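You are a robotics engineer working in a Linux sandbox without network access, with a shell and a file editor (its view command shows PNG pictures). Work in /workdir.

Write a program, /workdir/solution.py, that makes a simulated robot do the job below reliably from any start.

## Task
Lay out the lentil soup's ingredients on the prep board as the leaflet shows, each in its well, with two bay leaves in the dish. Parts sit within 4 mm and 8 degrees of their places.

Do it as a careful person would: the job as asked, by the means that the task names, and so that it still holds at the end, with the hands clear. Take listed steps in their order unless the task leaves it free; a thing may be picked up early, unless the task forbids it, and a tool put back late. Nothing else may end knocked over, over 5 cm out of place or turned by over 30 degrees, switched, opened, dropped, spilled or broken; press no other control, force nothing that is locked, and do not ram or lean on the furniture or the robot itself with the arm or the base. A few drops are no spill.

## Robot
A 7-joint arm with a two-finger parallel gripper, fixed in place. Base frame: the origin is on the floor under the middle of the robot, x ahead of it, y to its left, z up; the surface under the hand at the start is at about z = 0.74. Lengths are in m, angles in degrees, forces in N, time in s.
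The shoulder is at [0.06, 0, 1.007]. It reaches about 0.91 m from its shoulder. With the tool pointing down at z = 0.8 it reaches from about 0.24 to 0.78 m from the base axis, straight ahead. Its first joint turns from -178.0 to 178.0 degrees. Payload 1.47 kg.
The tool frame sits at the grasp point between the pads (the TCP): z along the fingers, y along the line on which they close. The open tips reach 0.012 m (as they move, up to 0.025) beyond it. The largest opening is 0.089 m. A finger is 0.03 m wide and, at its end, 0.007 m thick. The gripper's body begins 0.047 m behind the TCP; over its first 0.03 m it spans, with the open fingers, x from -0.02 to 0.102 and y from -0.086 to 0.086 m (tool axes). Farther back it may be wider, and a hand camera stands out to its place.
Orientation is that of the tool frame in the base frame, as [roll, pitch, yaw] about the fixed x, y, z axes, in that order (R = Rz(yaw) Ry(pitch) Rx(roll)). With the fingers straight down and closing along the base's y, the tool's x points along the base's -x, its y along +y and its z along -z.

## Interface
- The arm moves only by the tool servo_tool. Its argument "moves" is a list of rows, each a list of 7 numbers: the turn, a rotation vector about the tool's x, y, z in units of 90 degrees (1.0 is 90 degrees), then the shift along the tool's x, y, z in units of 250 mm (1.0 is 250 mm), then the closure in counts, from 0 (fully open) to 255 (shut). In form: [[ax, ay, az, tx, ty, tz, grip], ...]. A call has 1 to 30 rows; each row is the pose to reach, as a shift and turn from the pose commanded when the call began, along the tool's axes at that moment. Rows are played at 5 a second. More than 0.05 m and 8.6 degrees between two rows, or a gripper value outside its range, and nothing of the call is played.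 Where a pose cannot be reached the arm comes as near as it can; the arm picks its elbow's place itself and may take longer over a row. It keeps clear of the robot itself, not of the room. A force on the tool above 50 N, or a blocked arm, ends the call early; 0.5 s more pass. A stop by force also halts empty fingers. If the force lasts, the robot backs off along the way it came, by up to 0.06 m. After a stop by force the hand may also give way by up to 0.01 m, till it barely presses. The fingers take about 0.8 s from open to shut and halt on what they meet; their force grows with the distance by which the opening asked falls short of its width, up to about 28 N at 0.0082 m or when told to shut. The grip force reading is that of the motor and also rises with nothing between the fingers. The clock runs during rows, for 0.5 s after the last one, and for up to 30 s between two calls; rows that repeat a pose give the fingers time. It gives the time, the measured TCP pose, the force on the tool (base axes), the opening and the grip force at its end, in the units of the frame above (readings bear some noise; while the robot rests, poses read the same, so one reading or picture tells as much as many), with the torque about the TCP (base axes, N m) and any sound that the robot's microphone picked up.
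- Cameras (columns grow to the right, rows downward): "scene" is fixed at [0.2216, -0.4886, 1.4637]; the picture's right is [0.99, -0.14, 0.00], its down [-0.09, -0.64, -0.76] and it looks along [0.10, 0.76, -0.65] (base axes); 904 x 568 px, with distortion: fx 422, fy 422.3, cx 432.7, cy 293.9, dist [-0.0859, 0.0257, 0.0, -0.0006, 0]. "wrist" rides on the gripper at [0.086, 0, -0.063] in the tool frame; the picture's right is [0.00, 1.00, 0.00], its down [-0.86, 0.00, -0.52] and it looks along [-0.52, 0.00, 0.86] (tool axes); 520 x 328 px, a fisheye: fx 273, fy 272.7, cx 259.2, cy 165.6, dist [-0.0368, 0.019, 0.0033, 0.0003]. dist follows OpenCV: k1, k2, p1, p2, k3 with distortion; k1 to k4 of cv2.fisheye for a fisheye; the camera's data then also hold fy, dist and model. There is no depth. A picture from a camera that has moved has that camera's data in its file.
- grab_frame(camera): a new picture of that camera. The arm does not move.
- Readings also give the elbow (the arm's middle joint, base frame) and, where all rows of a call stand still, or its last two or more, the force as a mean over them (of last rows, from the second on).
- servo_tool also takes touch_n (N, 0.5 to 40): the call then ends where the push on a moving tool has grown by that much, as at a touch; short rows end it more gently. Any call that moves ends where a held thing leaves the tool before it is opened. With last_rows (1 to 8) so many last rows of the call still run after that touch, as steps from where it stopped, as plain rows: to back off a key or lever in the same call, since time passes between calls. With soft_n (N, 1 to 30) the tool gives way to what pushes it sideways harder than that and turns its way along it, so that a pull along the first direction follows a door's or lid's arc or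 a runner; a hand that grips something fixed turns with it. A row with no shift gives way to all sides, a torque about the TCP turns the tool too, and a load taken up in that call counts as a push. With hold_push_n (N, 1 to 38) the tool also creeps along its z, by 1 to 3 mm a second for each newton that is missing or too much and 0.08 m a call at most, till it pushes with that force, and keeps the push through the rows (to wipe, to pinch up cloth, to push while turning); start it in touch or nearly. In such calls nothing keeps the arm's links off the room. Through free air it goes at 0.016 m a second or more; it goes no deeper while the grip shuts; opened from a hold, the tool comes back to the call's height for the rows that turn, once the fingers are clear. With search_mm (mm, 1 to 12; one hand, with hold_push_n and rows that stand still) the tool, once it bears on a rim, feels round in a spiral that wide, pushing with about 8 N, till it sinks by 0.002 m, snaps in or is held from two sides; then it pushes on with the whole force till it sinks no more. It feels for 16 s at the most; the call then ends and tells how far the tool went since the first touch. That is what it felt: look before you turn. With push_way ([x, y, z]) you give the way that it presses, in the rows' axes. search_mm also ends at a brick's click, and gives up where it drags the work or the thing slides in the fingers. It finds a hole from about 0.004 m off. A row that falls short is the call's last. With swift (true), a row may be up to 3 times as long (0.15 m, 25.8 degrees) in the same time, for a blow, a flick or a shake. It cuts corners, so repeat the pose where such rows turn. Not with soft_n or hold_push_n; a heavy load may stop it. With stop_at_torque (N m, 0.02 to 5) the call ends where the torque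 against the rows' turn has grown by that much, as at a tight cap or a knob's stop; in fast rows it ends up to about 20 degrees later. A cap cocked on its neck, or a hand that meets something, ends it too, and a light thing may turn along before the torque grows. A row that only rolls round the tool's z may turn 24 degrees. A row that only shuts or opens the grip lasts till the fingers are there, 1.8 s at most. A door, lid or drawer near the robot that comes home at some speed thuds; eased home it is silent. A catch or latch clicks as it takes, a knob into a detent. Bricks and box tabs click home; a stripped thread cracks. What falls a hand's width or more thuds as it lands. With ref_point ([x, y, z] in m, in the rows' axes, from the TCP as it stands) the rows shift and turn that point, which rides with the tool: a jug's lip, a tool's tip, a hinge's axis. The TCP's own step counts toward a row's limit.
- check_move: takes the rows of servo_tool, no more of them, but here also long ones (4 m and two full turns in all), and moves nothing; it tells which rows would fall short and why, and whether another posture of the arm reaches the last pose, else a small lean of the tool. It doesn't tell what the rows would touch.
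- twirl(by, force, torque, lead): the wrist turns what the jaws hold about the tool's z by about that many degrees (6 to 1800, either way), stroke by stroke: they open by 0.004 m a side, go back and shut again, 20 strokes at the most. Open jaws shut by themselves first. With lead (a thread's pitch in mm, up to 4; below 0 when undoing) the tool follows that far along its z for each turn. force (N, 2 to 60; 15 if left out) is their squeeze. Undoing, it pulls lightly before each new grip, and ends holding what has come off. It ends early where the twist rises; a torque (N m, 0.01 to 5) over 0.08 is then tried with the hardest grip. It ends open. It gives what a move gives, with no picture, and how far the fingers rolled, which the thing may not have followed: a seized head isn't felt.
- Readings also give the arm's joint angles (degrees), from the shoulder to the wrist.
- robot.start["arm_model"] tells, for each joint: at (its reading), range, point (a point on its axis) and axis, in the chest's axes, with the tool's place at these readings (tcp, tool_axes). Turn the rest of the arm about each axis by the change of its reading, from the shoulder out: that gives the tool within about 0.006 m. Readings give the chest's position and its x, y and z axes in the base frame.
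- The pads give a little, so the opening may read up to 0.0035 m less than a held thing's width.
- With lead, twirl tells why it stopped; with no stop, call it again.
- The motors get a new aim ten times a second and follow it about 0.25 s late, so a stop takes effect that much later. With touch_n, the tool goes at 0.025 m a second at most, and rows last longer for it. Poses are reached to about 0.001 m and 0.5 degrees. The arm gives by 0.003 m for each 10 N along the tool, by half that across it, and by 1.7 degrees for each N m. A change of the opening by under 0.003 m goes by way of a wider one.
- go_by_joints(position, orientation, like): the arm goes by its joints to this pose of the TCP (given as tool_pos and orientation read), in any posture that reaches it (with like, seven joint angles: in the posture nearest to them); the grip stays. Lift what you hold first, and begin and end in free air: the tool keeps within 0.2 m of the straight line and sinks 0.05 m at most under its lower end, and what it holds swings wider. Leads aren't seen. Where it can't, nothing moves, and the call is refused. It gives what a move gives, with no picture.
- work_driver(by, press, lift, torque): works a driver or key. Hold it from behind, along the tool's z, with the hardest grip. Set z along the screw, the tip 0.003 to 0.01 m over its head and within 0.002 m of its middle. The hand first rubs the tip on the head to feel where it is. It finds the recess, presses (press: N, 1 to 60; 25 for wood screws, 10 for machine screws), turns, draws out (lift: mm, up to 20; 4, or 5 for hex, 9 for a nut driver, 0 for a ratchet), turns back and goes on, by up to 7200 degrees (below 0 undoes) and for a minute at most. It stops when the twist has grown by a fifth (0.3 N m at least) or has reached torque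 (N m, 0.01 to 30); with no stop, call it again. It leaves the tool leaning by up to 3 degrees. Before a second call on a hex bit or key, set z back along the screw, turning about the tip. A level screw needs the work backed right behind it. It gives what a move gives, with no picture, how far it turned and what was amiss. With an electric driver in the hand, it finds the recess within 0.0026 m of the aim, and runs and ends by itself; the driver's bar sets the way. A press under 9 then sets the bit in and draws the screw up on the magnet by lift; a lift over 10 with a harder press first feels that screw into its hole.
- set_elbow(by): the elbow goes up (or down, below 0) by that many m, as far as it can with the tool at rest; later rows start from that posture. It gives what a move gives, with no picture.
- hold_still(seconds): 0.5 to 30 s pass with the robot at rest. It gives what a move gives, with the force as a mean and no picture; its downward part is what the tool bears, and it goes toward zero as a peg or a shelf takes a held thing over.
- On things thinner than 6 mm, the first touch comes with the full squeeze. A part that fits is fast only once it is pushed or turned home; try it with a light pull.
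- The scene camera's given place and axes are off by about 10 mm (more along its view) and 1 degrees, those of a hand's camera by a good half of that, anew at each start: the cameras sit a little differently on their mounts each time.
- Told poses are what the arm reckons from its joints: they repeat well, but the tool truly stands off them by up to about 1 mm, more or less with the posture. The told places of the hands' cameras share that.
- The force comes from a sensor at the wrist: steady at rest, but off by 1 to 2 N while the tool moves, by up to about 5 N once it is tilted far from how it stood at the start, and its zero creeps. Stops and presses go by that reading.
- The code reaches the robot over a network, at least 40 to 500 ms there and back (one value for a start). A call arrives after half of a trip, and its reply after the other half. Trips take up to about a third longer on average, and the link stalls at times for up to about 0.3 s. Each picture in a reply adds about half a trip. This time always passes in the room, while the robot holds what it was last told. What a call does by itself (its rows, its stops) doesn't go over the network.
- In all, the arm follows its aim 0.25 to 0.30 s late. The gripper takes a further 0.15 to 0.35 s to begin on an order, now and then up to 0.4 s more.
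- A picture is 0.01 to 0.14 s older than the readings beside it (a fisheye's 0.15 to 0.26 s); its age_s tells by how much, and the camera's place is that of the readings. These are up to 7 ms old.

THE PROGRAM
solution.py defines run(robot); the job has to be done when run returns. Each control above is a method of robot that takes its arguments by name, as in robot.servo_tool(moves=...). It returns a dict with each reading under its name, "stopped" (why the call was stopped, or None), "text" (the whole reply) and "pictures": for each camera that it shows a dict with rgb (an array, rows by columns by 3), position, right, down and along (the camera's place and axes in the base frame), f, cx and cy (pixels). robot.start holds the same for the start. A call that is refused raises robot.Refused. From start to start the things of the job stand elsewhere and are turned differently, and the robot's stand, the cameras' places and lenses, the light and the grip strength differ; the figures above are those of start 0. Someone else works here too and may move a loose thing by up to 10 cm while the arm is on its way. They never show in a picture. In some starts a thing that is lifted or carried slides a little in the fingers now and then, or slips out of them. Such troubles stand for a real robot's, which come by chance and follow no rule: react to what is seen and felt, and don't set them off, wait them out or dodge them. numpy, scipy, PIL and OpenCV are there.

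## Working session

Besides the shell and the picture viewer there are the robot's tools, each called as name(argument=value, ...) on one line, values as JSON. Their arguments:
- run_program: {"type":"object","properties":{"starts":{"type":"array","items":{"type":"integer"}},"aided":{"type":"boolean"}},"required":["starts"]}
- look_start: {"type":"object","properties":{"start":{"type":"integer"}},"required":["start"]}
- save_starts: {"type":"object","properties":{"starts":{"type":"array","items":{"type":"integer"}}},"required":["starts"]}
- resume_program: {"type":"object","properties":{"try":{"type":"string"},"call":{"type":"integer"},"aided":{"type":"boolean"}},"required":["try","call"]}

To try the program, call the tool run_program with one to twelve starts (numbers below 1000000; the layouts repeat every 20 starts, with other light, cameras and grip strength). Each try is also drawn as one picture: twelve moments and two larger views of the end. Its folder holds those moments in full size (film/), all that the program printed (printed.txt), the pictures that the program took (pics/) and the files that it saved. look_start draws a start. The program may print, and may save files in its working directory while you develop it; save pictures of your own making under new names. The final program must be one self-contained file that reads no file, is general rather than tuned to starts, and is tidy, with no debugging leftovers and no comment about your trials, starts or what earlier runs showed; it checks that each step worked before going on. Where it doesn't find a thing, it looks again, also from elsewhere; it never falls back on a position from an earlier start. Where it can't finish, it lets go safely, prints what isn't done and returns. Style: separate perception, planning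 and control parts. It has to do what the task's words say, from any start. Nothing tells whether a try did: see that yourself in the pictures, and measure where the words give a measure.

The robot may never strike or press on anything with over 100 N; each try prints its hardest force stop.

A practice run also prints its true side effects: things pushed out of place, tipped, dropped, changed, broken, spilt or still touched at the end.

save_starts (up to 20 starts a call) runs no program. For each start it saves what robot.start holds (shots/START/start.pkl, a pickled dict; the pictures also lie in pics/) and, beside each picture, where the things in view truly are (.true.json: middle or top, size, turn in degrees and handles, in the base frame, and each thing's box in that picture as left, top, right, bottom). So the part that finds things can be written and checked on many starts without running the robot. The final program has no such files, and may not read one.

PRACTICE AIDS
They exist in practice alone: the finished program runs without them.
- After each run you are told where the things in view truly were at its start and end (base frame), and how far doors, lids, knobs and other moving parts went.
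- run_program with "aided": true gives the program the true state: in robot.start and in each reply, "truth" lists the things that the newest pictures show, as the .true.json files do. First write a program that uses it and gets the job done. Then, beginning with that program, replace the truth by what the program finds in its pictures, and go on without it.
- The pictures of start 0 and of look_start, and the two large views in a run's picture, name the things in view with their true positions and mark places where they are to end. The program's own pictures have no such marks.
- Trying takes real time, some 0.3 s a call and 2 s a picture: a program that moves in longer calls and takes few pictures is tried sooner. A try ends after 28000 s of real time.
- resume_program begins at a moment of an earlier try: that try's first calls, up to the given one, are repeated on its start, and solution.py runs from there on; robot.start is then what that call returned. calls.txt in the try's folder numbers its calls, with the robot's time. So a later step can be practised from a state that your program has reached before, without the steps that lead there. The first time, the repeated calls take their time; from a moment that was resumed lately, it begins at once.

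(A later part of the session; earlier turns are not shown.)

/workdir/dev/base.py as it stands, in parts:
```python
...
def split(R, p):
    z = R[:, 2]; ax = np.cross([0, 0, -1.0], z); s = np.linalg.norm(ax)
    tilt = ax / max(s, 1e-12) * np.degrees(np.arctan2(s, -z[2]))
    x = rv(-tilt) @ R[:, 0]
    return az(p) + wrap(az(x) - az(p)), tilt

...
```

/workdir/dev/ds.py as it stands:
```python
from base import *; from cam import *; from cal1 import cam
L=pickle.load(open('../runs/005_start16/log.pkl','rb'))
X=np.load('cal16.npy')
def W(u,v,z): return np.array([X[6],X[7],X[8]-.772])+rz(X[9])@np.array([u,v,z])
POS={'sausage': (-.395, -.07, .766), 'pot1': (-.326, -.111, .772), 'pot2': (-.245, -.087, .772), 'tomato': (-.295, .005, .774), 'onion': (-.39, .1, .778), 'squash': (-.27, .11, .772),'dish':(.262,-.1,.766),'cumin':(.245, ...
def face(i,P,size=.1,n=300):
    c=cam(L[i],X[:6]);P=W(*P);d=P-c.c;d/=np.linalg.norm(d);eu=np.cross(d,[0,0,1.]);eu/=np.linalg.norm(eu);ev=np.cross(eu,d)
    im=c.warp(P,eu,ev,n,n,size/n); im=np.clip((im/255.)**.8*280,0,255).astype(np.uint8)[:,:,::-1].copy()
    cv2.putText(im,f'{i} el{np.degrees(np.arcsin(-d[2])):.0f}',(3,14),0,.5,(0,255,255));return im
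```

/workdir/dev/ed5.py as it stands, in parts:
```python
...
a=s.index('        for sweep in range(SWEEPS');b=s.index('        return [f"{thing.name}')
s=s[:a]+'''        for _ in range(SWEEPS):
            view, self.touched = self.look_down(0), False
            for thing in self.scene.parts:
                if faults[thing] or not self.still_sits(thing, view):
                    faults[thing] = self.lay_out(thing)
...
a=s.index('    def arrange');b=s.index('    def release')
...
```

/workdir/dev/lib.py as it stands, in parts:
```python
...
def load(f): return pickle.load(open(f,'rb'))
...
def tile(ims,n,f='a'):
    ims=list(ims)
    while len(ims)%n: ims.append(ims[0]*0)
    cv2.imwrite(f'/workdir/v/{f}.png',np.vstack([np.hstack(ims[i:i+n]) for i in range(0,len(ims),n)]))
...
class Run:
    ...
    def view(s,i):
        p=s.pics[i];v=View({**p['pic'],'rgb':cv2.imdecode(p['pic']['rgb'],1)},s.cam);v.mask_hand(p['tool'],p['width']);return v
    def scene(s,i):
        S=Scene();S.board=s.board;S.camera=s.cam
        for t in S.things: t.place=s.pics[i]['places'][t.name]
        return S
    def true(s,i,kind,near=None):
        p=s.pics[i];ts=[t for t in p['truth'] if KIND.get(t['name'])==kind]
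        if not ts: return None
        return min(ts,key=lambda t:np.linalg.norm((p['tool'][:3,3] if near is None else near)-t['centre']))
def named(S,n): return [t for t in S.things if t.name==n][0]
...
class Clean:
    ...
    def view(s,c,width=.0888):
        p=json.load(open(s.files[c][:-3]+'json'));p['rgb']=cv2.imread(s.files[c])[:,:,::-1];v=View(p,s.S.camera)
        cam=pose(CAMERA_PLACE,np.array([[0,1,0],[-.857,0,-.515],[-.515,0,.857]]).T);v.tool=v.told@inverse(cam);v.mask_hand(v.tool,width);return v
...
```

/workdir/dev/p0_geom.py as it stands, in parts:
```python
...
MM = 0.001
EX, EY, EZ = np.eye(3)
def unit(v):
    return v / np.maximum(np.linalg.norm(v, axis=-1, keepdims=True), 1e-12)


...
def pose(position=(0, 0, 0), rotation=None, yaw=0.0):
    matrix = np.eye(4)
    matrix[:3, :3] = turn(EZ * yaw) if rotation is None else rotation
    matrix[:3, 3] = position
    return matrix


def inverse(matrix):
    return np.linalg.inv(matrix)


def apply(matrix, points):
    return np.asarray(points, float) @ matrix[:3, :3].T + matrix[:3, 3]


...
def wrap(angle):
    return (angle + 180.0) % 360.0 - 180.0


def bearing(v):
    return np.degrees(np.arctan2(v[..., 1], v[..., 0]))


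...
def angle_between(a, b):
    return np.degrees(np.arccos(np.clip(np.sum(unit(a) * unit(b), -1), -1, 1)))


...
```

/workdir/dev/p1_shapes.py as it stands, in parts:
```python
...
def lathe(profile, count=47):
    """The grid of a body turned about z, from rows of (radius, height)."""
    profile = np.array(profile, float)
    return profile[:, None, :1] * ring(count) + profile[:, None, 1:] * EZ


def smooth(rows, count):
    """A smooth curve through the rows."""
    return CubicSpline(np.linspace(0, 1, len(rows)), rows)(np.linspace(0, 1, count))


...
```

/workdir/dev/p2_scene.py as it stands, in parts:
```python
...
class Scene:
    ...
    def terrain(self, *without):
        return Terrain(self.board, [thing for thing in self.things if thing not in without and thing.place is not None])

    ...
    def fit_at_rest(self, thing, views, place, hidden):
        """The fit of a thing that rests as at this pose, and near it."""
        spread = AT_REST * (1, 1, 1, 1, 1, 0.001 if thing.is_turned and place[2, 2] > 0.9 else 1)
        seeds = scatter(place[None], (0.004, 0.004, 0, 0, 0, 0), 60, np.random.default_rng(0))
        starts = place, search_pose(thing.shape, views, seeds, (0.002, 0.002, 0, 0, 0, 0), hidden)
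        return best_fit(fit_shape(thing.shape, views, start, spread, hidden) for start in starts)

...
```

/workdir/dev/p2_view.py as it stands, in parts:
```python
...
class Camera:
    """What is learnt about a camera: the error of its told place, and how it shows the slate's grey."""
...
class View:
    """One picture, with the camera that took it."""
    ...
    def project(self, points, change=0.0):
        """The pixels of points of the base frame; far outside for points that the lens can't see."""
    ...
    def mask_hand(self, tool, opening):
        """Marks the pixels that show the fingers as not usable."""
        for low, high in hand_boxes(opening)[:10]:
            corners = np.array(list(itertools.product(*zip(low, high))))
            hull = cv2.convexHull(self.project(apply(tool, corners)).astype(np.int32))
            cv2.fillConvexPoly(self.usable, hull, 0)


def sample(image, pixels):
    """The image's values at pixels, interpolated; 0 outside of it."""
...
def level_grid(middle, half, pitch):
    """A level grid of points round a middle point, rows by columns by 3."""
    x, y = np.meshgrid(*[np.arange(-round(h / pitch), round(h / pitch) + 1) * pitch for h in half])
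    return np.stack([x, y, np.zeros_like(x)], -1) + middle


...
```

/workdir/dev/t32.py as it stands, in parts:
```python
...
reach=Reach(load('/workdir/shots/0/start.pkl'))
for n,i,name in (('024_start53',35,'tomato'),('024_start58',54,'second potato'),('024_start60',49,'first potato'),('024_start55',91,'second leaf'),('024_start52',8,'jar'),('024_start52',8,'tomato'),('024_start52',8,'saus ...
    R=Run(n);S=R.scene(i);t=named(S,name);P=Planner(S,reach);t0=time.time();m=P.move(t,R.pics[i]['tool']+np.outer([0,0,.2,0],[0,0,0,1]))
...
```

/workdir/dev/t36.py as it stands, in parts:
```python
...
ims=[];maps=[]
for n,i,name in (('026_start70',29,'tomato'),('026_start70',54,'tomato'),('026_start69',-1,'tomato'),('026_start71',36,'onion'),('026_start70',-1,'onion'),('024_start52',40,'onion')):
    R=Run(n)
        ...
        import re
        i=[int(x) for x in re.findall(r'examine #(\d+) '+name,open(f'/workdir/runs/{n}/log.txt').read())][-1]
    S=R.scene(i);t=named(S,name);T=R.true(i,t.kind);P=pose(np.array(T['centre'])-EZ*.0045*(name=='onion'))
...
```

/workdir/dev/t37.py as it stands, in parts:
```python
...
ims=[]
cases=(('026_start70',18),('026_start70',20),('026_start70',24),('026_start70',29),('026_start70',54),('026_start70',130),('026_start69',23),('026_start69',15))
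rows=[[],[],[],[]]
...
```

```bash
cd /workdir/dev && ls /workdir/runs/029_start212; cat > meas.py <<'EOF'
import numpy as np,sys
G=[(-100,-82),(27,-82),(8,6),(78,16),(-135,0),(-62,0),(-135,82),(-50,82),(25,82),(100,82),(127,-70),(127,-59),(127,-81)]
N='sausage squash pot1 pot2 onion tomato jar oregano cumin coriander dish leaf1 leaf2'.split()
for l in sys.stdin:
    v=np.array(l.split(),float);b=v[1:4];p=v[4:].reshape(13,3);a=np.radians(b[2]);R=np.array([[np.cos(a),-np.sin(a)],[np.sin(a),np.cos(a)]])
    e=np.linalg.norm(p[:,:2]-b[:2]-np.array(G)@R.T,axis=1);y=np.abs(p[:,2]-b[2]-20*(np.arange(13)==4))
    print(int(v[0]),'worst %.1f mm (%s), %d deg (%s)'%(e.max(),N[e.argmax()],y.max(),N[y.argmax()]))
EOF
python3 meas.py <<'EOF'
210 538 221 -45 412 233 -44 500 143 -44 548 220 -45 605 178 -47 442 316 -25 496 263 -44 501 374 -44 560 314 -45 614 261 -46 667 209 -45 579 82 -45 585 90 -46 571 72 -45
211 528 222 -45 402 236 -45 488 145 -45 538 221 -46 594 178 -44 433 318 -25 485 267 -45 490 376 -46 550 316 -45 604 262 -46 656 209 -45 568 82 -45 575 89 -48 560 74 -47
212 528 222 -45 401 235 -45 489 144 -46 537 220 -44 595 177 -47 433 317 -25 485 265 -45 490 375 -44 550 315 -45 603 262 -45 658 209 -45 568 82 -44 576 90 -46 560 75 -48
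213 528 222 -45 401 235 -45 488 145 -45 538 220 -46 595 177 -46 433 317 -25 483 265 -46 491 375 -44 551 315 -44 604 262 -46 657 209 -45 568 82 -45 576 89 -46 560 74 -50
214 528 222 -45 402 236 -45 487 146 -43 538 221 -46 595 178 -47 432 317 -25 484 267 -45 491 376 -45 551 316 -45 603 263 -46 657 210 -45 568 83 -44 576 91 -45 559 75 -45
215 543 224 -45 416 237 -45 503 148 -44 552 223 -45 610 181 -46 447 318 -25 499 267 -45 504 378 -45 566 317 -44 619 265 -46 671 211 -44 583 85 -44 591 92 -46 575 76 -48
216 528 222 -45 402 236 -45 488 144 -45 538 221 -47 595 178 -46 433 316 -26 484 265 -46 491 375 -41 550 315 -44 604 262 -45 658 208 -46 568 82 -46 577 90 -45 562 74 -46
217 528 222 -45 401 235 -45 489 145 -45 538 221 -46 594 178 -46 433 318 -25 485 265 -44 491 376 -44 550 315 -45 604 263 -46 657 209 -45 568 82 -45 576 89 -44 561 75 -44
218 528 222 -45 402 235 -45 489 144 -45 538 220 -45 594 178 -45 433 317 -25 484 265 -45 491 376 -45 550 315 -45 604 263 -46 657 209 -45 568 82 -44 576 90 -45 561 74 -50
219 528 222 -45 401 236 -45 488 146 -45 539 221 -46 595 178 -47 433 316 -26 484 266 -46 491 375 -42 551 314 -44 604 262 -45 657 209 -44 568 82 -46 576 89 -46 561 74 -45
EOF
```

```text
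calls.txt
film
film.png
pics
printed.txt
solution.py
210 worst 2.8 mm (sausage), 2 deg (pot2)
211 worst 3.0 mm (sausage), 3 deg (leaf1)
212 worst 1.7 mm (sausage), 3 deg (leaf2)
213 worst 1.7 mm (sausage), 5 deg (leaf2)
214 worst 3.0 mm (sausage), 2 deg (squash)
215 worst 1.7 mm (sausage), 3 deg (leaf2)
216 worst 3.0 mm (sausage), 4 deg (jar)
217 worst 1.7 mm (sausage), 1 deg (pot1)
218 worst 2.7 mm (sausage), 5 deg (leaf2)
219 worst 2.1 mm (sausage), 3 deg (jar)
```

View /workdir/runs/029_start212/film.png

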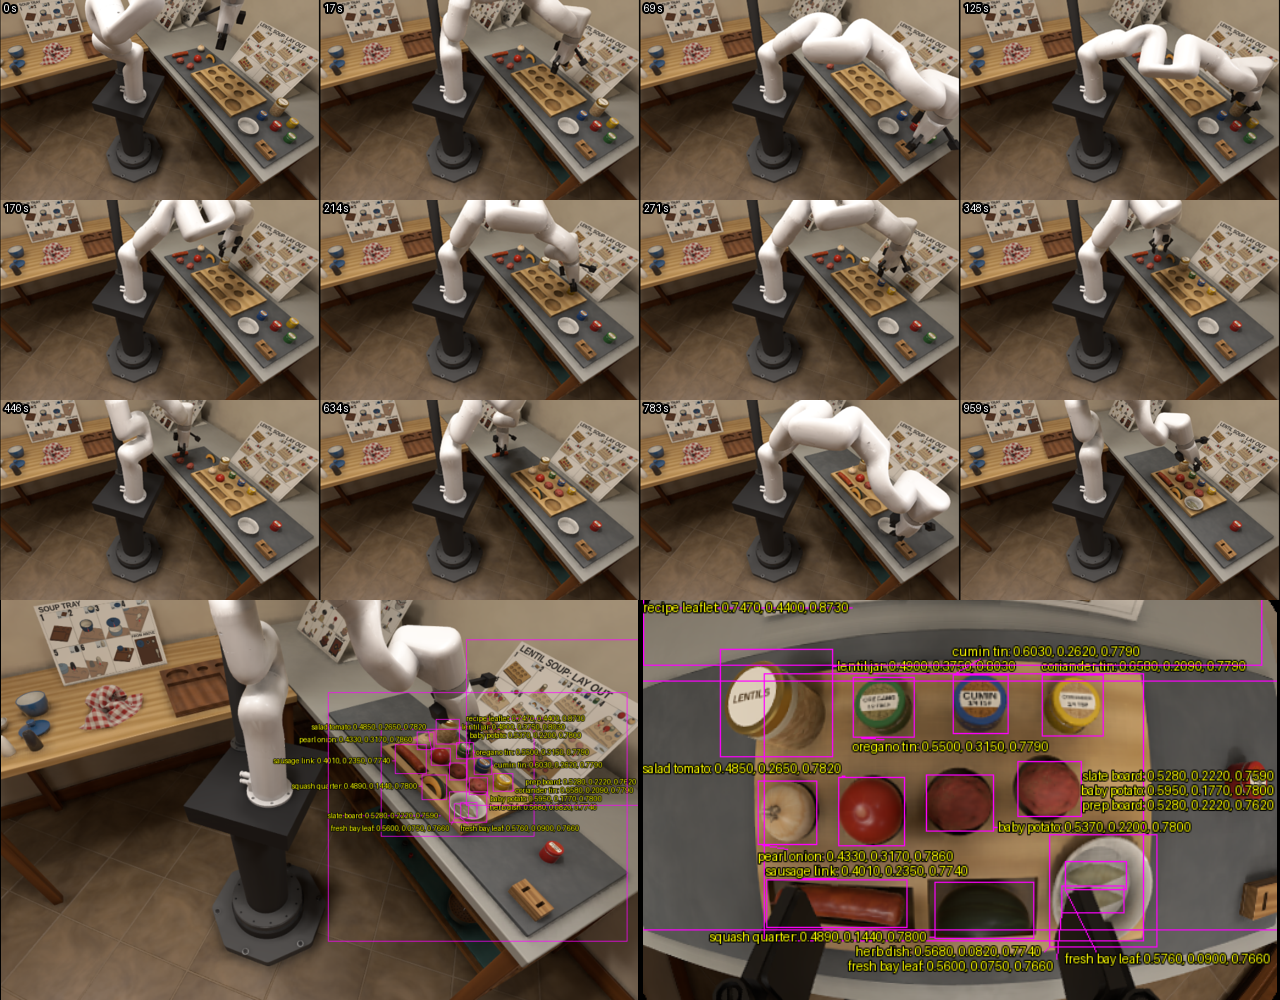

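```bash
cd /workdir; ls v | head -80; ls runs | awk -F_ '{print $1}' | uniq -c | tr '\n' ' '; ls dev; cat start0/pics/000_scene.json | head -c 1500
```

```text
a.png
b.png
sc0.png
sc1.png
sc2.png
sc3.png
sc4.png
stuck.png
      1 002       1 003       1 004       1 005       1 006       1 007       1 008       6 009      12 010       3 011       6 012      12 013      10 014       5 015      12 016      12 017       1 018      12 019       8 020       1 021       1 022       1 023      10 024      10 025      11 026       2 027       2 028      10 029 a1.py
base.py
build.py
cal005.pkl
cal1.py
cal16.npy
cals.pkl
cam.py
clean_v1.py
clean_v2.py
col.py
col2.py
col3.py
cols.pkl
dev_tail.py
dots.py
ds.py
e1.py
e2.py
e3.py
e4.py
e5.py
ed1.py
ed2.py
ed3.py
ed4.py
ed5.py
exp.py
ih.py
l3.py
l4.py
lib.py
look1.py
look2.py
meas.py
old1
old2
old3
old4
old5
p0_geom.py
p1_models.py
p1_shapes.py
p2_fit.bak
p2_fit.py
p2_marks.py
p2_scene.py
p2_view.py
p3_moves.py
p3_plan.py
p4_control.py
resume.py
s14.py
s14b.py
shp.py
shp2.py
shp3.py
slides.py
sub.py
summ.py
t1.py
t10.py
t11.py
t12.py
t13.py
t14.py
t15.py
t16.py
t17.py
t18.py
t19.py
t2.py
t20.py
t21.py
t22.py
t23.py
t24.py
t25.py
t26.py
t27.py
t28.py
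t29.py
t3.py
t30.py
t31.py
t32.py
t33.py
t34.py
t35.py
t36.py
t37.py
t38.py
t39.py
t4.py
t40.py
t5.py
t6.py
t7.py
t8.py
t9.py
x1.py
x2.py
x3.py
x4.py
x5.py
x6.py
x7.py
x8.py
{"position": [0.2216, -0.4886, 1.4637], "right": [0.9906, -0.1368, 0.0], "down": [-0.0884, -0.6401, -0.7632], "along": [0.1044, 0.756, -0.6462], "f": 422.0, "cx": 432.7, "cy": 293.9, "fy": 422.3, "dist": [-0.0859, 0.0257, 0.0, -0.0006, 0], "model": "radial", "age_s": 0.109}
```

```bash
cd /workdir && cat dev/look1.py dev/look2.py | head -70; for r in 002 003 004; do ls runs/${r}*; ls runs/${r}*/pics | wc -l; done
```

```text
import pickle,sys,numpy as np,cv2
L=pickle.load(open(f'../runs/{sys.argv[1]}/log.pkl','rb'))
print([(i,l[0],l[6]) for i,l in enumerate(L)])
idx=list(map(int,sys.argv[2:]))
ims=[L[i][1]['rgb'][:,:,::-1] for i in idx]
while len(ims)%3: ims.append(ims[0]*0)
cv2.imwrite('../v/a.png',np.vstack([np.hstack(ims[i:i+3]) for i in range(0,len(ims),3)]))
from ds import *
import sys
ims=[]
for k,i0,n in (('sausage',10,5),('pot1',15,5),('pot2',20,5),('tomato',25,5),('onion',30,5),('squash',35,5)):
    ims.append(np.hstack([face(i,POS[k],.15 if k=='sausage' else .11 if k=='squash' else .08,240) for i in range(i0,i0+n)]))
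cv2.imwrite('../v/a.png',np.vstack(ims))
ims=[]
POS['leaf']=(.39,-.115,.787)
for k,i0,s in (('dish',40,.12),('leaf',44,.12),('cumin',48,.08),('jar',52,.13),('green',56,.08)):
    ims.append(np.hstack([face(i,POS[k],s,280) for i in range(i0,i0+4)]))
cv2.imwrite('../v/b.png',np.vstack(ims))
pics
4
calls.txt
film
film.png
log.pkl
pics
printed.txt
solution.py
16
calls.txt
film
film.png
log.pkl
pics
printed.txt
solution.py
24
```

```bash
cd /workdir && python3 - <<'EOF'
import cv2,glob,numpy as np
fs=sorted(glob.glob('runs/003*/pics/*.png'))+sorted(glob.glob('runs/004*/pics/*.png'))
ims=[]
for f in fs:
    im=cv2.resize(cv2.imread(f),(390,246));cv2.putText(im,f.split('/')[1][:3]+' '+f.split('/')[-1],(2,14),0,.45,(0,255,255));ims.append(im)
while len(ims)%4: ims.append(ims[0]*0)
cv2.imwrite('v/a.png',np.vstack([np.hstack(ims[i:i+4]) for i in range(0,len(ims),4)]))
EOF
```

```text
(no output)
```

View /workdir/v/a.png

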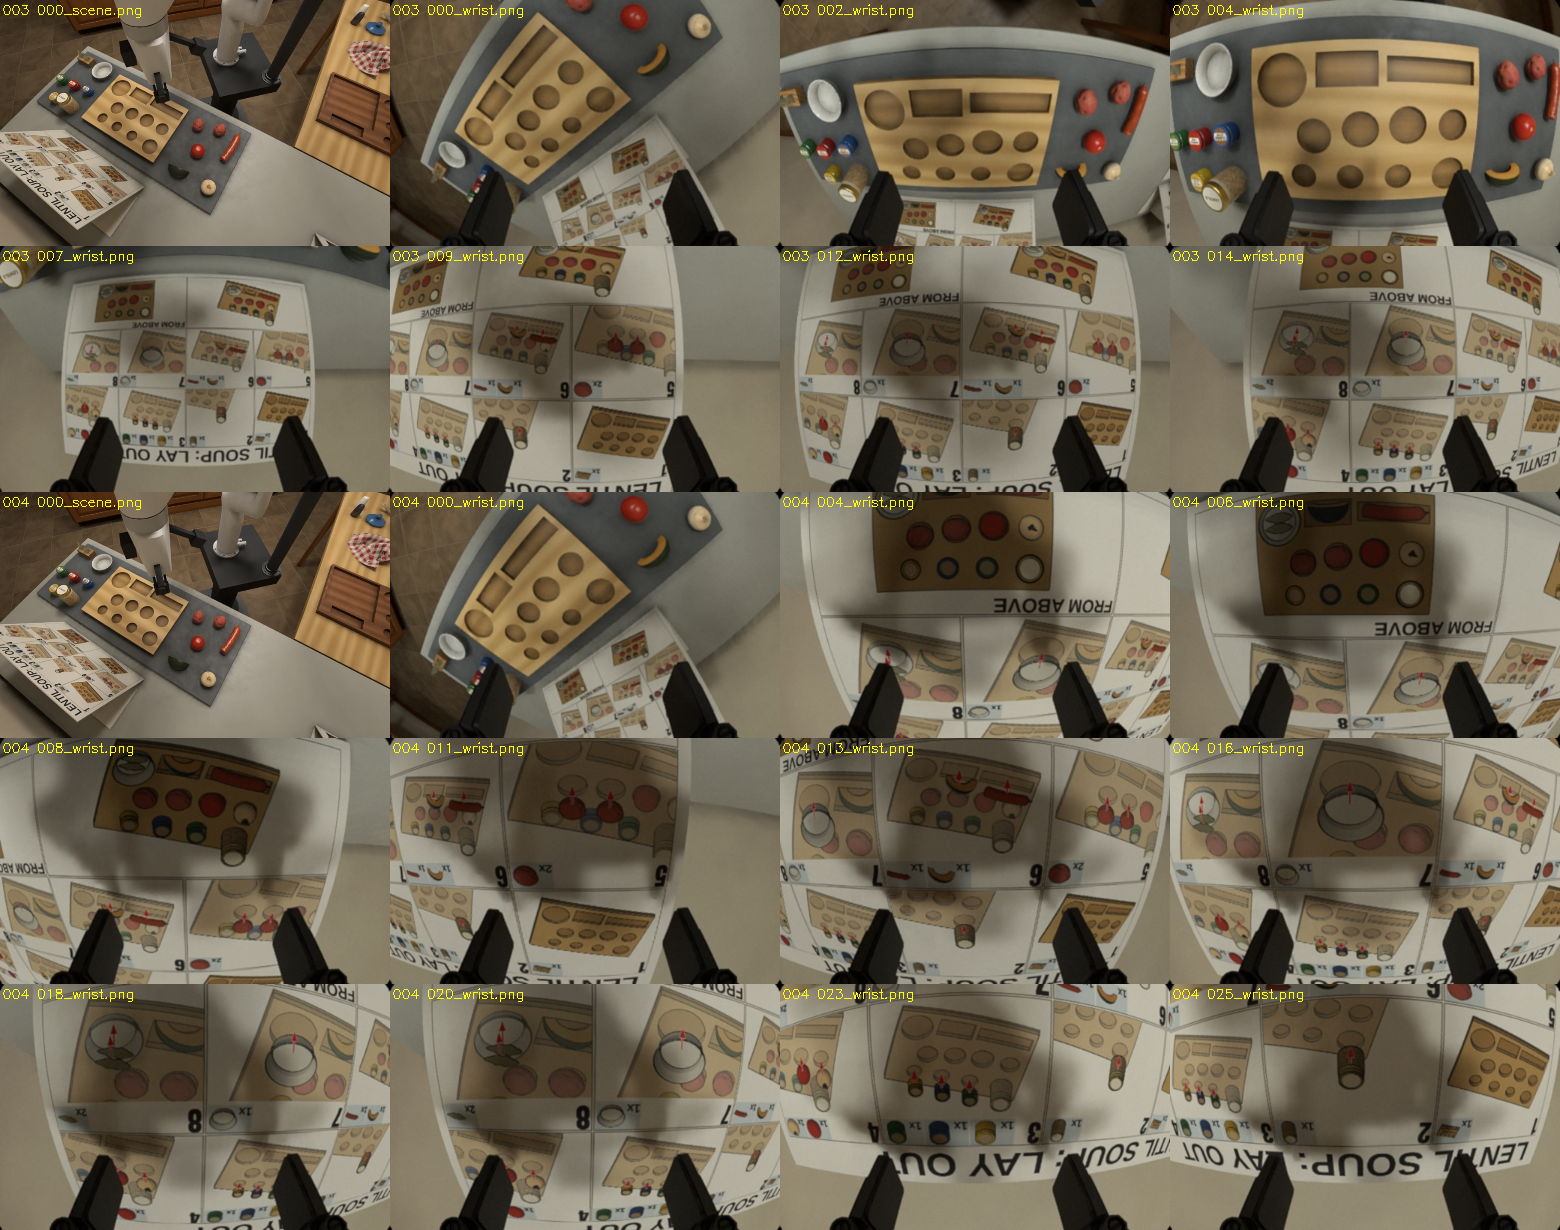

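```bash
cd /workdir/dev && cat > t41.py <<'EOF'
from lib import *
ims=[]
for f,c in (('004',(335,50)),('006',(323,82))):
    im=cv2.imread(glob.glob('/workdir/runs/004*/pics/%s_wrist.png'%f)[0]).astype(np.float32);s=7
    M=np.array([[-s,0,150+s*c[0]],[0,-s,150+s*c[1]]],float)
    x=cv2.warpAffine(im,M,(300,300),flags=cv2.INTER_CUBIC);ims.append(np.clip(x/x.max()*255,0,255).astype(np.uint8))
import re
for n in ('024_start52','024_start54','026_start70','024_start61','024_start58'):
    R=Run(n);i=[int(x) for x in re.findall(r'(?:examine) #(\d+) onion',open(f'/workdir/runs/{n}/log.txt').read())][-1]
    T=R.true(i,'onion');B=R.board
    for j in (i-1,i):
        v=R.view(j);g=level_grid(np.zeros(3),(.03,.03),.0002)[::-1][:300,:300]@B[:3,:3].T+np.array(T['centre'])+EZ*.023
        x=sample(v.rgb,v.project(g))[...,::-1];x=np.clip(x/x.max()*255,0,255).astype(np.uint8).copy();cv2.putText(x,'yaw %d'%wrap(T['yaw']-bearing(B[:3,0])),(2,14),0,.5,(0,255,255));ims.append(x)
tile(ims,4)
EOF
python3 t41.py
```

```text
(no output)
```

View /workdir/v/a.png

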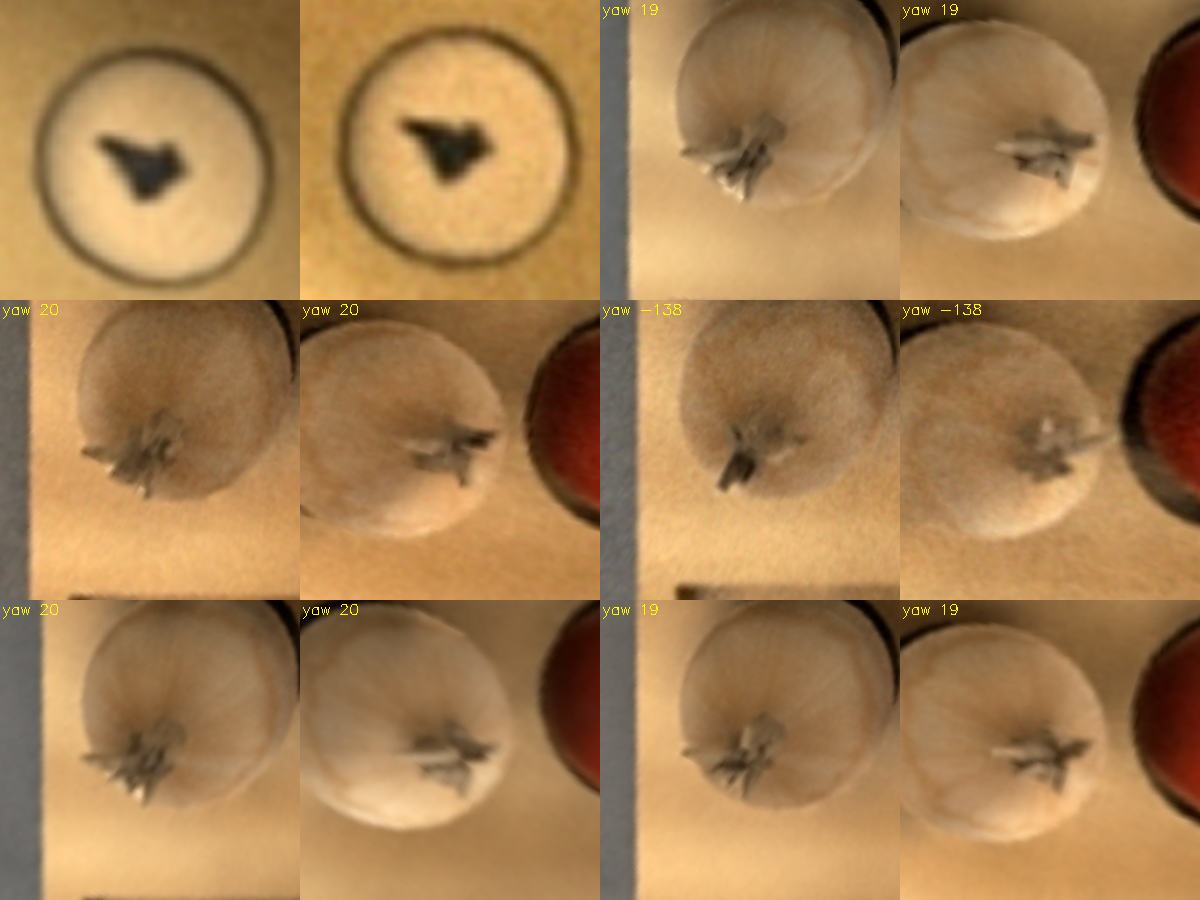

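```bash
cd /workdir/dev && cat > t42.py <<'EOF'
from lib import *
import re
# collect pictures of the upright onion with its true pose
D=[]
for d in sorted(glob.glob('/workdir/runs/0[12]*')):
    n=os.path.basename(d)
    if not os.path.exists(d+'/log.pkl') or n[:3] not in('016','017','019','020','024','026'): continue
    try: R=Run(n)
    except Exception as e: continue
    L=open(d+'/log.txt').read()
    idx=[(int(i),k) for k,i in re.findall(r'(examine|follow) #(\d+) onion',L)]
    idx+=[(i-1,k) for i,k in idx if k=='examine']
    for i,k in sorted(set(idx)):
        T=R.true(i,'onion')
        if T is None or T['tilt']>4: continue
        v=R.view(i);P=pose(np.array(T['centre'])-EZ*.0045,yaw=T['yaw'])
        dist=np.linalg.norm(v.eye-P[:3,3])
        if dist>.23 or sample(v.usable,v.project(apply(P,EZ[None]*.028)))[0]<1: continue
        S=R.scene(i);t=named(S,'onion');f=S.fit_at_rest(t,[v],P,S.terrain(t).hidden)
        if f.quality<.5: continue
        Q=pose(f.place[:3,3],yaw=T['yaw'])
        D.append(dict(run=n,i=i,kind=k,pic=R.pics[i]['pic'],tool=R.pics[i]['tool'],width=R.pics[i]['width'],cam=(R.cam.error,R.cam.grey),P=Q,board=R.board,places=R.pics[i]['places']))
pickle.dump(D,open('onions.pkl','wb'));print(len(D),len({d['run'] for d in D}))
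EOF
time python3 t42.py; cat > on.py <<'EOF'
from lib import *
D=load('onions.pkl')
def vw(d):
    c=Camera();c.error,c.grey=d['cam'];v=View({**d['pic'],'rgb':cv2.imdecode(d['pic']['rgb'],1)},c);v.mask_hand(d['tool'],d['width']);return v
EOF
cat > t43.py <<'EOF'
from on import *
rows=[[],[],[]];rng=np.random.default_rng(1)
for k in rng.permutation(len(D))[:20]:
    d=D[k];v=vw(d);c=v.project(apply(d['P'],EZ[None]*.026))[0];s=4*np.linalg.norm(v.eye-d['P'][:3,3])/.2*1.1;M=np.array([[s,0,75-s*c[0]],[0,s,75-s*c[1]]])
    w=lambda x:cv2.warpAffine(x,M,(150,150),flags=cv2.INTER_CUBIC)
    e=apply(inverse(d['P']),v.eye);x=w(v.rgb)[...,::-1];x=np.clip(x/x.max()*255,0,255).astype(np.uint8).copy();cv2.putText(x,'%s %d %d'%(d['kind'][0],bearing(e),angle_between(e,EZ)),(2,12),0,.4,(0,255,255));rows[0].append(x)
    g=np.log(cv2.GaussianBlur(v.rgb,(0,0),.7)+8);sat=g[...,0]-g[...,2];l=g.mean(-1)
    a=cv2.medianBlur(np.uint8(np.clip(sat*200,0,255)),21)/200-sat;b=np.abs(l-cv2.medianBlur(np.uint8(np.clip((l-2)*60,0,255)),15)/60-2)
    rows[1].append(cv2.cvtColor(np.uint8(np.clip(128+w(a)*700,0,255)),8));rows[2].append(cv2.cvtColor(np.uint8(np.clip(w(b)*800,0,255)),8))
tile(rows[0][:10]+rows[1][:10]+rows[2][:10]+rows[0][10:]+rows[1][10:]+rows[2][10:],10)
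EOF
python3 t43.py
```

```text
135 36
real	0m38.566s
user	0m34.382s
sys	0m3.056s
```

View /workdir/v/a.png

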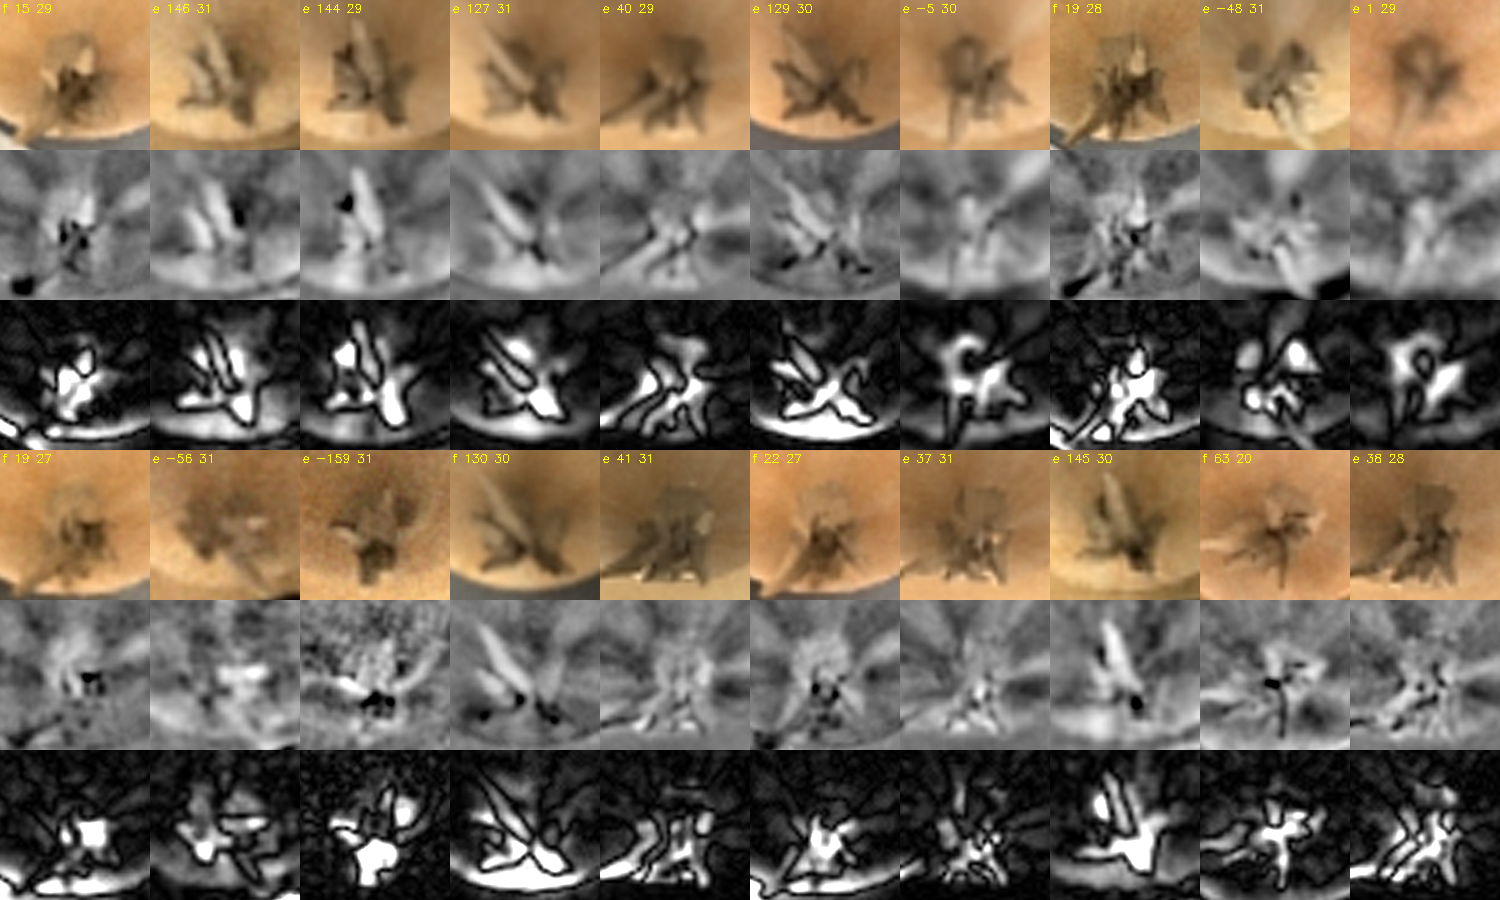

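```bash
cd /workdir/dev && cat > t44.py <<'EOF'
from on import *
prof=np.maximum(smooth([(0,-21.5),(11.5,-20),(19.7,-11.5),(24.7,0),(22.4,12.7),(12.5,21.2),(0,22.5)],121),(0,-21.5))[52:112]
G=lathe(prof,180)*MM
N=unit(np.cross(np.roll(G,-1,1)-np.roll(G,1,1),np.gradient(G,axis=0)))
U=[];W=[]
for d in D:
    v=vw(d);p=apply(d['P'],G);px=v.project(p);g=np.log(cv2.GaussianBlur(v.rgb,(0,0),.7)+8)
    w=np.clip((np.sum(N@d['P'][:3,:3].T*unit(v.eye-p),-1)-.3)/.3,0,1)*sample(v.usable,px)
    c=sample(g,px);u=np.dstack([c[...,0]-c[...,2],c[...,0]-c[...,1],c.mean(-1)])
    lo=ndimage.gaussian_filter(u*w[...,None],(2,10,0),mode='wrap')/(ndimage.gaussian_filter(w,(2,10),mode='wrap')[...,None]+1e-3)
    U.append(u-lo);W.append(w)
U=np.array(U);W=np.array(W);pickle.dump((U,W,prof),open('unw.pkl','wb'))
M=(U*W[...,None]).sum(0)/(W.sum(0)[...,None]+1e-3)
f=lambda x,k:cv2.resize(cv2.cvtColor(np.uint8(np.clip(128+x[::-1]*k,0,255)),8),None,fx=3,fy=3)
ims=[f(M[...,0],1500),f(M[...,1],3000),f(M[...,2],1500)]
for k in np.random.default_rng(0).permutation(len(D))[:12]: ims.append(f(U[k,...,0]*W[k],1500))
tile(ims,3);print(prof[::6].round(1))
EOF
python3 t44.py
```

```text
[[23.3 -4.9]
 [24.5 -1.3]
 [24.9  2.6]
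 [24.6  6.5]
 [23.5 10.3]
 [21.7 13.8]
 [19.1 16.8]
 [16.  19.3]
 [12.5 21.2]
 [ 8.7 22.4]]
```

View /workdir/v/a.png

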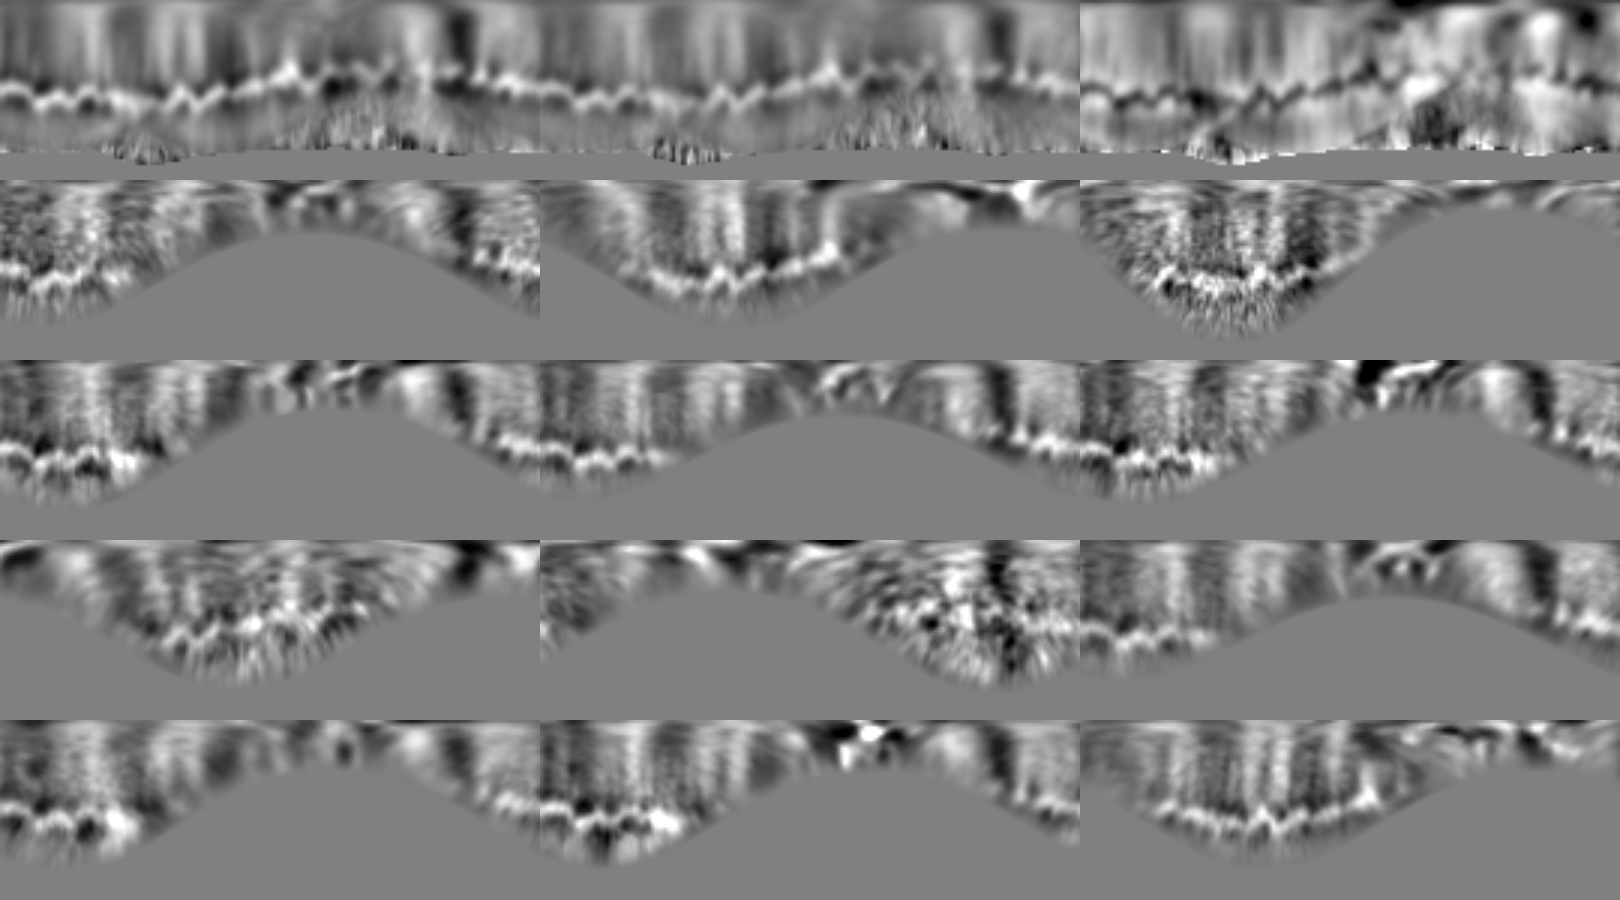

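```bash
cd /workdir/dev && cat > t45.py <<'EOF'
from on import *
prof=np.maximum(smooth([(0,-21.5),(11.5,-20),(19.7,-11.5),(24.7,0),(22.4,12.7),(12.5,21.2),(0,22.5)],31),(0,-21.5));print(prof[20:29].round(1).tolist())
def streaks(rows,P,views,n=180,lo=8,blur=0):
    G=lathe(rows,n)*MM;sums=0
    for v in views:
        p=apply(P,G);px=v.project(p);c=np.log(sample(v.rgb,px)+8)
        w=np.clip((np.sum(unit(p-P[:3,3])*unit(v.eye-p),-1)-.5)/.25,0,1)*sample(v.usable,px)
        u=c[...,0]-c[...,2]
        u=u-ndimage.gaussian_filter1d(u*w,lo,mode='wrap')/(ndimage.gaussian_filter1d(w,lo,mode='wrap')+1e-3)
        sums=sums+np.array([(np.clip(u,-.06,.06)*w).sum(0),w.sum(0)])
    return sums
V=[vw(d) for d in D]
for rows in (np.linspace((20,16),(11,21.6),12),np.linspace((18.5,17.6),(11,21.8),10),np.linspace((18.5,17.6),(13,21.2),8)):
  for lo in (6,10):
    A=np.array([streaks(rows,d['P'],[v],lo=lo) for d,v in zip(D,V)])
    T=A[:,0].sum(0)/A[:,1].sum(0)
    T60=np.round(ndimage.uniform_filter1d(T,3,mode='wrap')[::3]*250);TT=ndimage.zoom(np.r_[T60,T60[:1]],181/61,order=3)[:180]
    def match(a):
        s=np.array([(a[0]@np.roll(TT,k))/np.sqrt(a[1]@np.roll(TT,k)**2*np.sum(a[0]**2/(a[1]+1e-3))) for k in range(180)]);k=s.argmax()
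        far=np.abs(wrap((np.arange(180)-k)*2))>16
        return wrap(k*2),s[k],s[far].max()
    r=np.array([match(a) for a in A]);ok=np.abs(r[:,0])<12
    pairs=[(i,i+1) for i in range(len(D)-1) if D[i]['run']==D[i+1]['run'] and D[i]['i']+1==D[i+1]['i'] and D[i]['kind']=='examine'==D[i+1]['kind']]
    q=np.array([match(A[i]+A[j]) for i,j in pairs]);ok2=np.abs(q[:,0])<12
    print(len(rows),lo,'single wrong',(~ok).sum(),'sd %.1f'%r[ok,0].std(),'score min/med',r[ok,1].min().round(2),np.median(r[ok,1]).round(2),'second max',r[:,2].max().round(2),'| pairs',len(q),'wrong',(~ok2).sum(),'sd %.1f max %d'%(q[ok2,0].std(),np.abs(q[ok2,0]).max()),q[ok2,1].min().round(2),q[:,2].max().round(2),'wrong scores',r[~ok,1].round(2))
    print(T60.astype(int).tolist())
EOF
python3 t45.py
```

```text
[[22.4, 12.7], [20.9, 14.9], [19.1, 16.8], [17.1, 18.5], [14.9, 20.0], [12.5, 21.2], [10.0, 22.1], [7.5, 22.7], [4.9, 23.0]]
12 6 single wrong 0 sd 0.9 score min/med 0.69 0.9 second max 0.66 | pairs 45 wrong 0 sd 0.6 max 2 0.73 0.52 wrong scores []
[-3, -5, -1, -2, -3, -3, 0, 2, 0, 0, 7, 4, 1, -3, -2, -4, -2, 2, 6, 3, -3, 5, 7, -3, -4, -5, -5, -1, 5, -1, -4, 1, 8, 3, -4, -4, 1, -1, -3, -3, -1, -1, 0, 3, -1, 3, 8, 7, 5, 1, -5, -10, -6, 4, 3, 0, 3, 3, 3, 3]
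12 10 single wrong 0 sd 0.9 score min/med 0.76 0.93 second max 0.75 | pairs 45 wrong 0 sd 0.5 max 2 0.76 0.69 wrong scores []
[-5, -8, -4, -6, -6, -5, -1, 2, 2, 2, 9, 6, 2, -4, -4, -5, -2, 3, 8, 5, 0, 7, 8, -3, -7, -9, -8, -3, 4, -1, -3, 2, 9, 4, -4, -5, -1, -3, -5, -5, -3, -2, 0, 4, 2, 7, 11, 10, 5, -1, -9, -12, -8, 4, 5, 3, 6, 6, 5, 4]
10 6 single wrong 0 sd 0.8 score min/med 0.66 0.9 second max 0.62 | pairs 45 wrong 0 sd 0.7 max 2 0.73 0.52 wrong scores []
[-3, -6, 0, -2, -4, -3, 0, 2, 0, 0, 8, 4, 1, -3, -3, -4, -1, 3, 7, 2, -3, 5, 7, -4, -5, -6, -4, 0, 5, -1, -5, 0, 8, 2, -4, -3, 1, -2, -3, -2, -1, -1, 0, 4, -1, 3, 8, 7, 5, 2, -5, -10, -7, 3, 4, 1, 3, 2, 3, 4]
10 10 single wrong 0 sd 0.9 score min/med 0.69 0.93 second max 0.73 | pairs 45 wrong 0 sd 0.6 max 2 0.76 0.64 wrong scores []
[-4, -8, -4, -6, -7, -5, -1, 2, 2, 2, 10, 6, 1, -4, -4, -5, -2, 3, 8, 5, -1, 7, 8, -4, -7, -8, -7, -2, 4, -1, -4, 1, 8, 3, -4, -4, -1, -4, -5, -5, -3, -2, 0, 5, 2, 7, 11, 9, 6, -1, -8, -13, -9, 2, 6, 3, 5, 5, 5, 4]
8 6 single wrong 0 sd 0.8 score min/med 0.69 0.88 second max 0.63 | pairs 45 wrong 0 sd 0.7 max 2 0.77 0.54 wrong scores []
[-2, -6, 0, -2, -3, -3, 0, 2, 0, -1, 7, 4, 1, -3, -3, -4, -1, 2, 7, 2, -4, 5, 8, -3, -5, -6, -4, 0, 6, -1, -5, 1, 8, 1, -4, -3, 1, -2, -4, -3, -1, -2, 1, 5, -1, 3, 9, 7, 5, 2, -2, -9, -7, 2, 4, 0, 2, 3, 3, 4]
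8 10 single wrong 0 sd 0.9 score min/med 0.76 0.91 second max 0.75 | pairs 45 wrong 0 sd 0.6 max 2 0.81 0.65 wrong scores []
[-3, -8, -4, -6, -6, -5, -1, 2, 1, 1, 10, 6, 2, -3, -4, -5, -2, 3, 8, 4, -1, 7, 9, -3, -6, -9, -7, -2, 5, -1, -4, 2, 9, 2, -5, -4, -1, -5, -7, -5, -3, -3, 1, 7, 2, 7, 12, 10, 6, 0, -6, -12, -10, 1, 5, 2, 5, 5, 5, 4]
```

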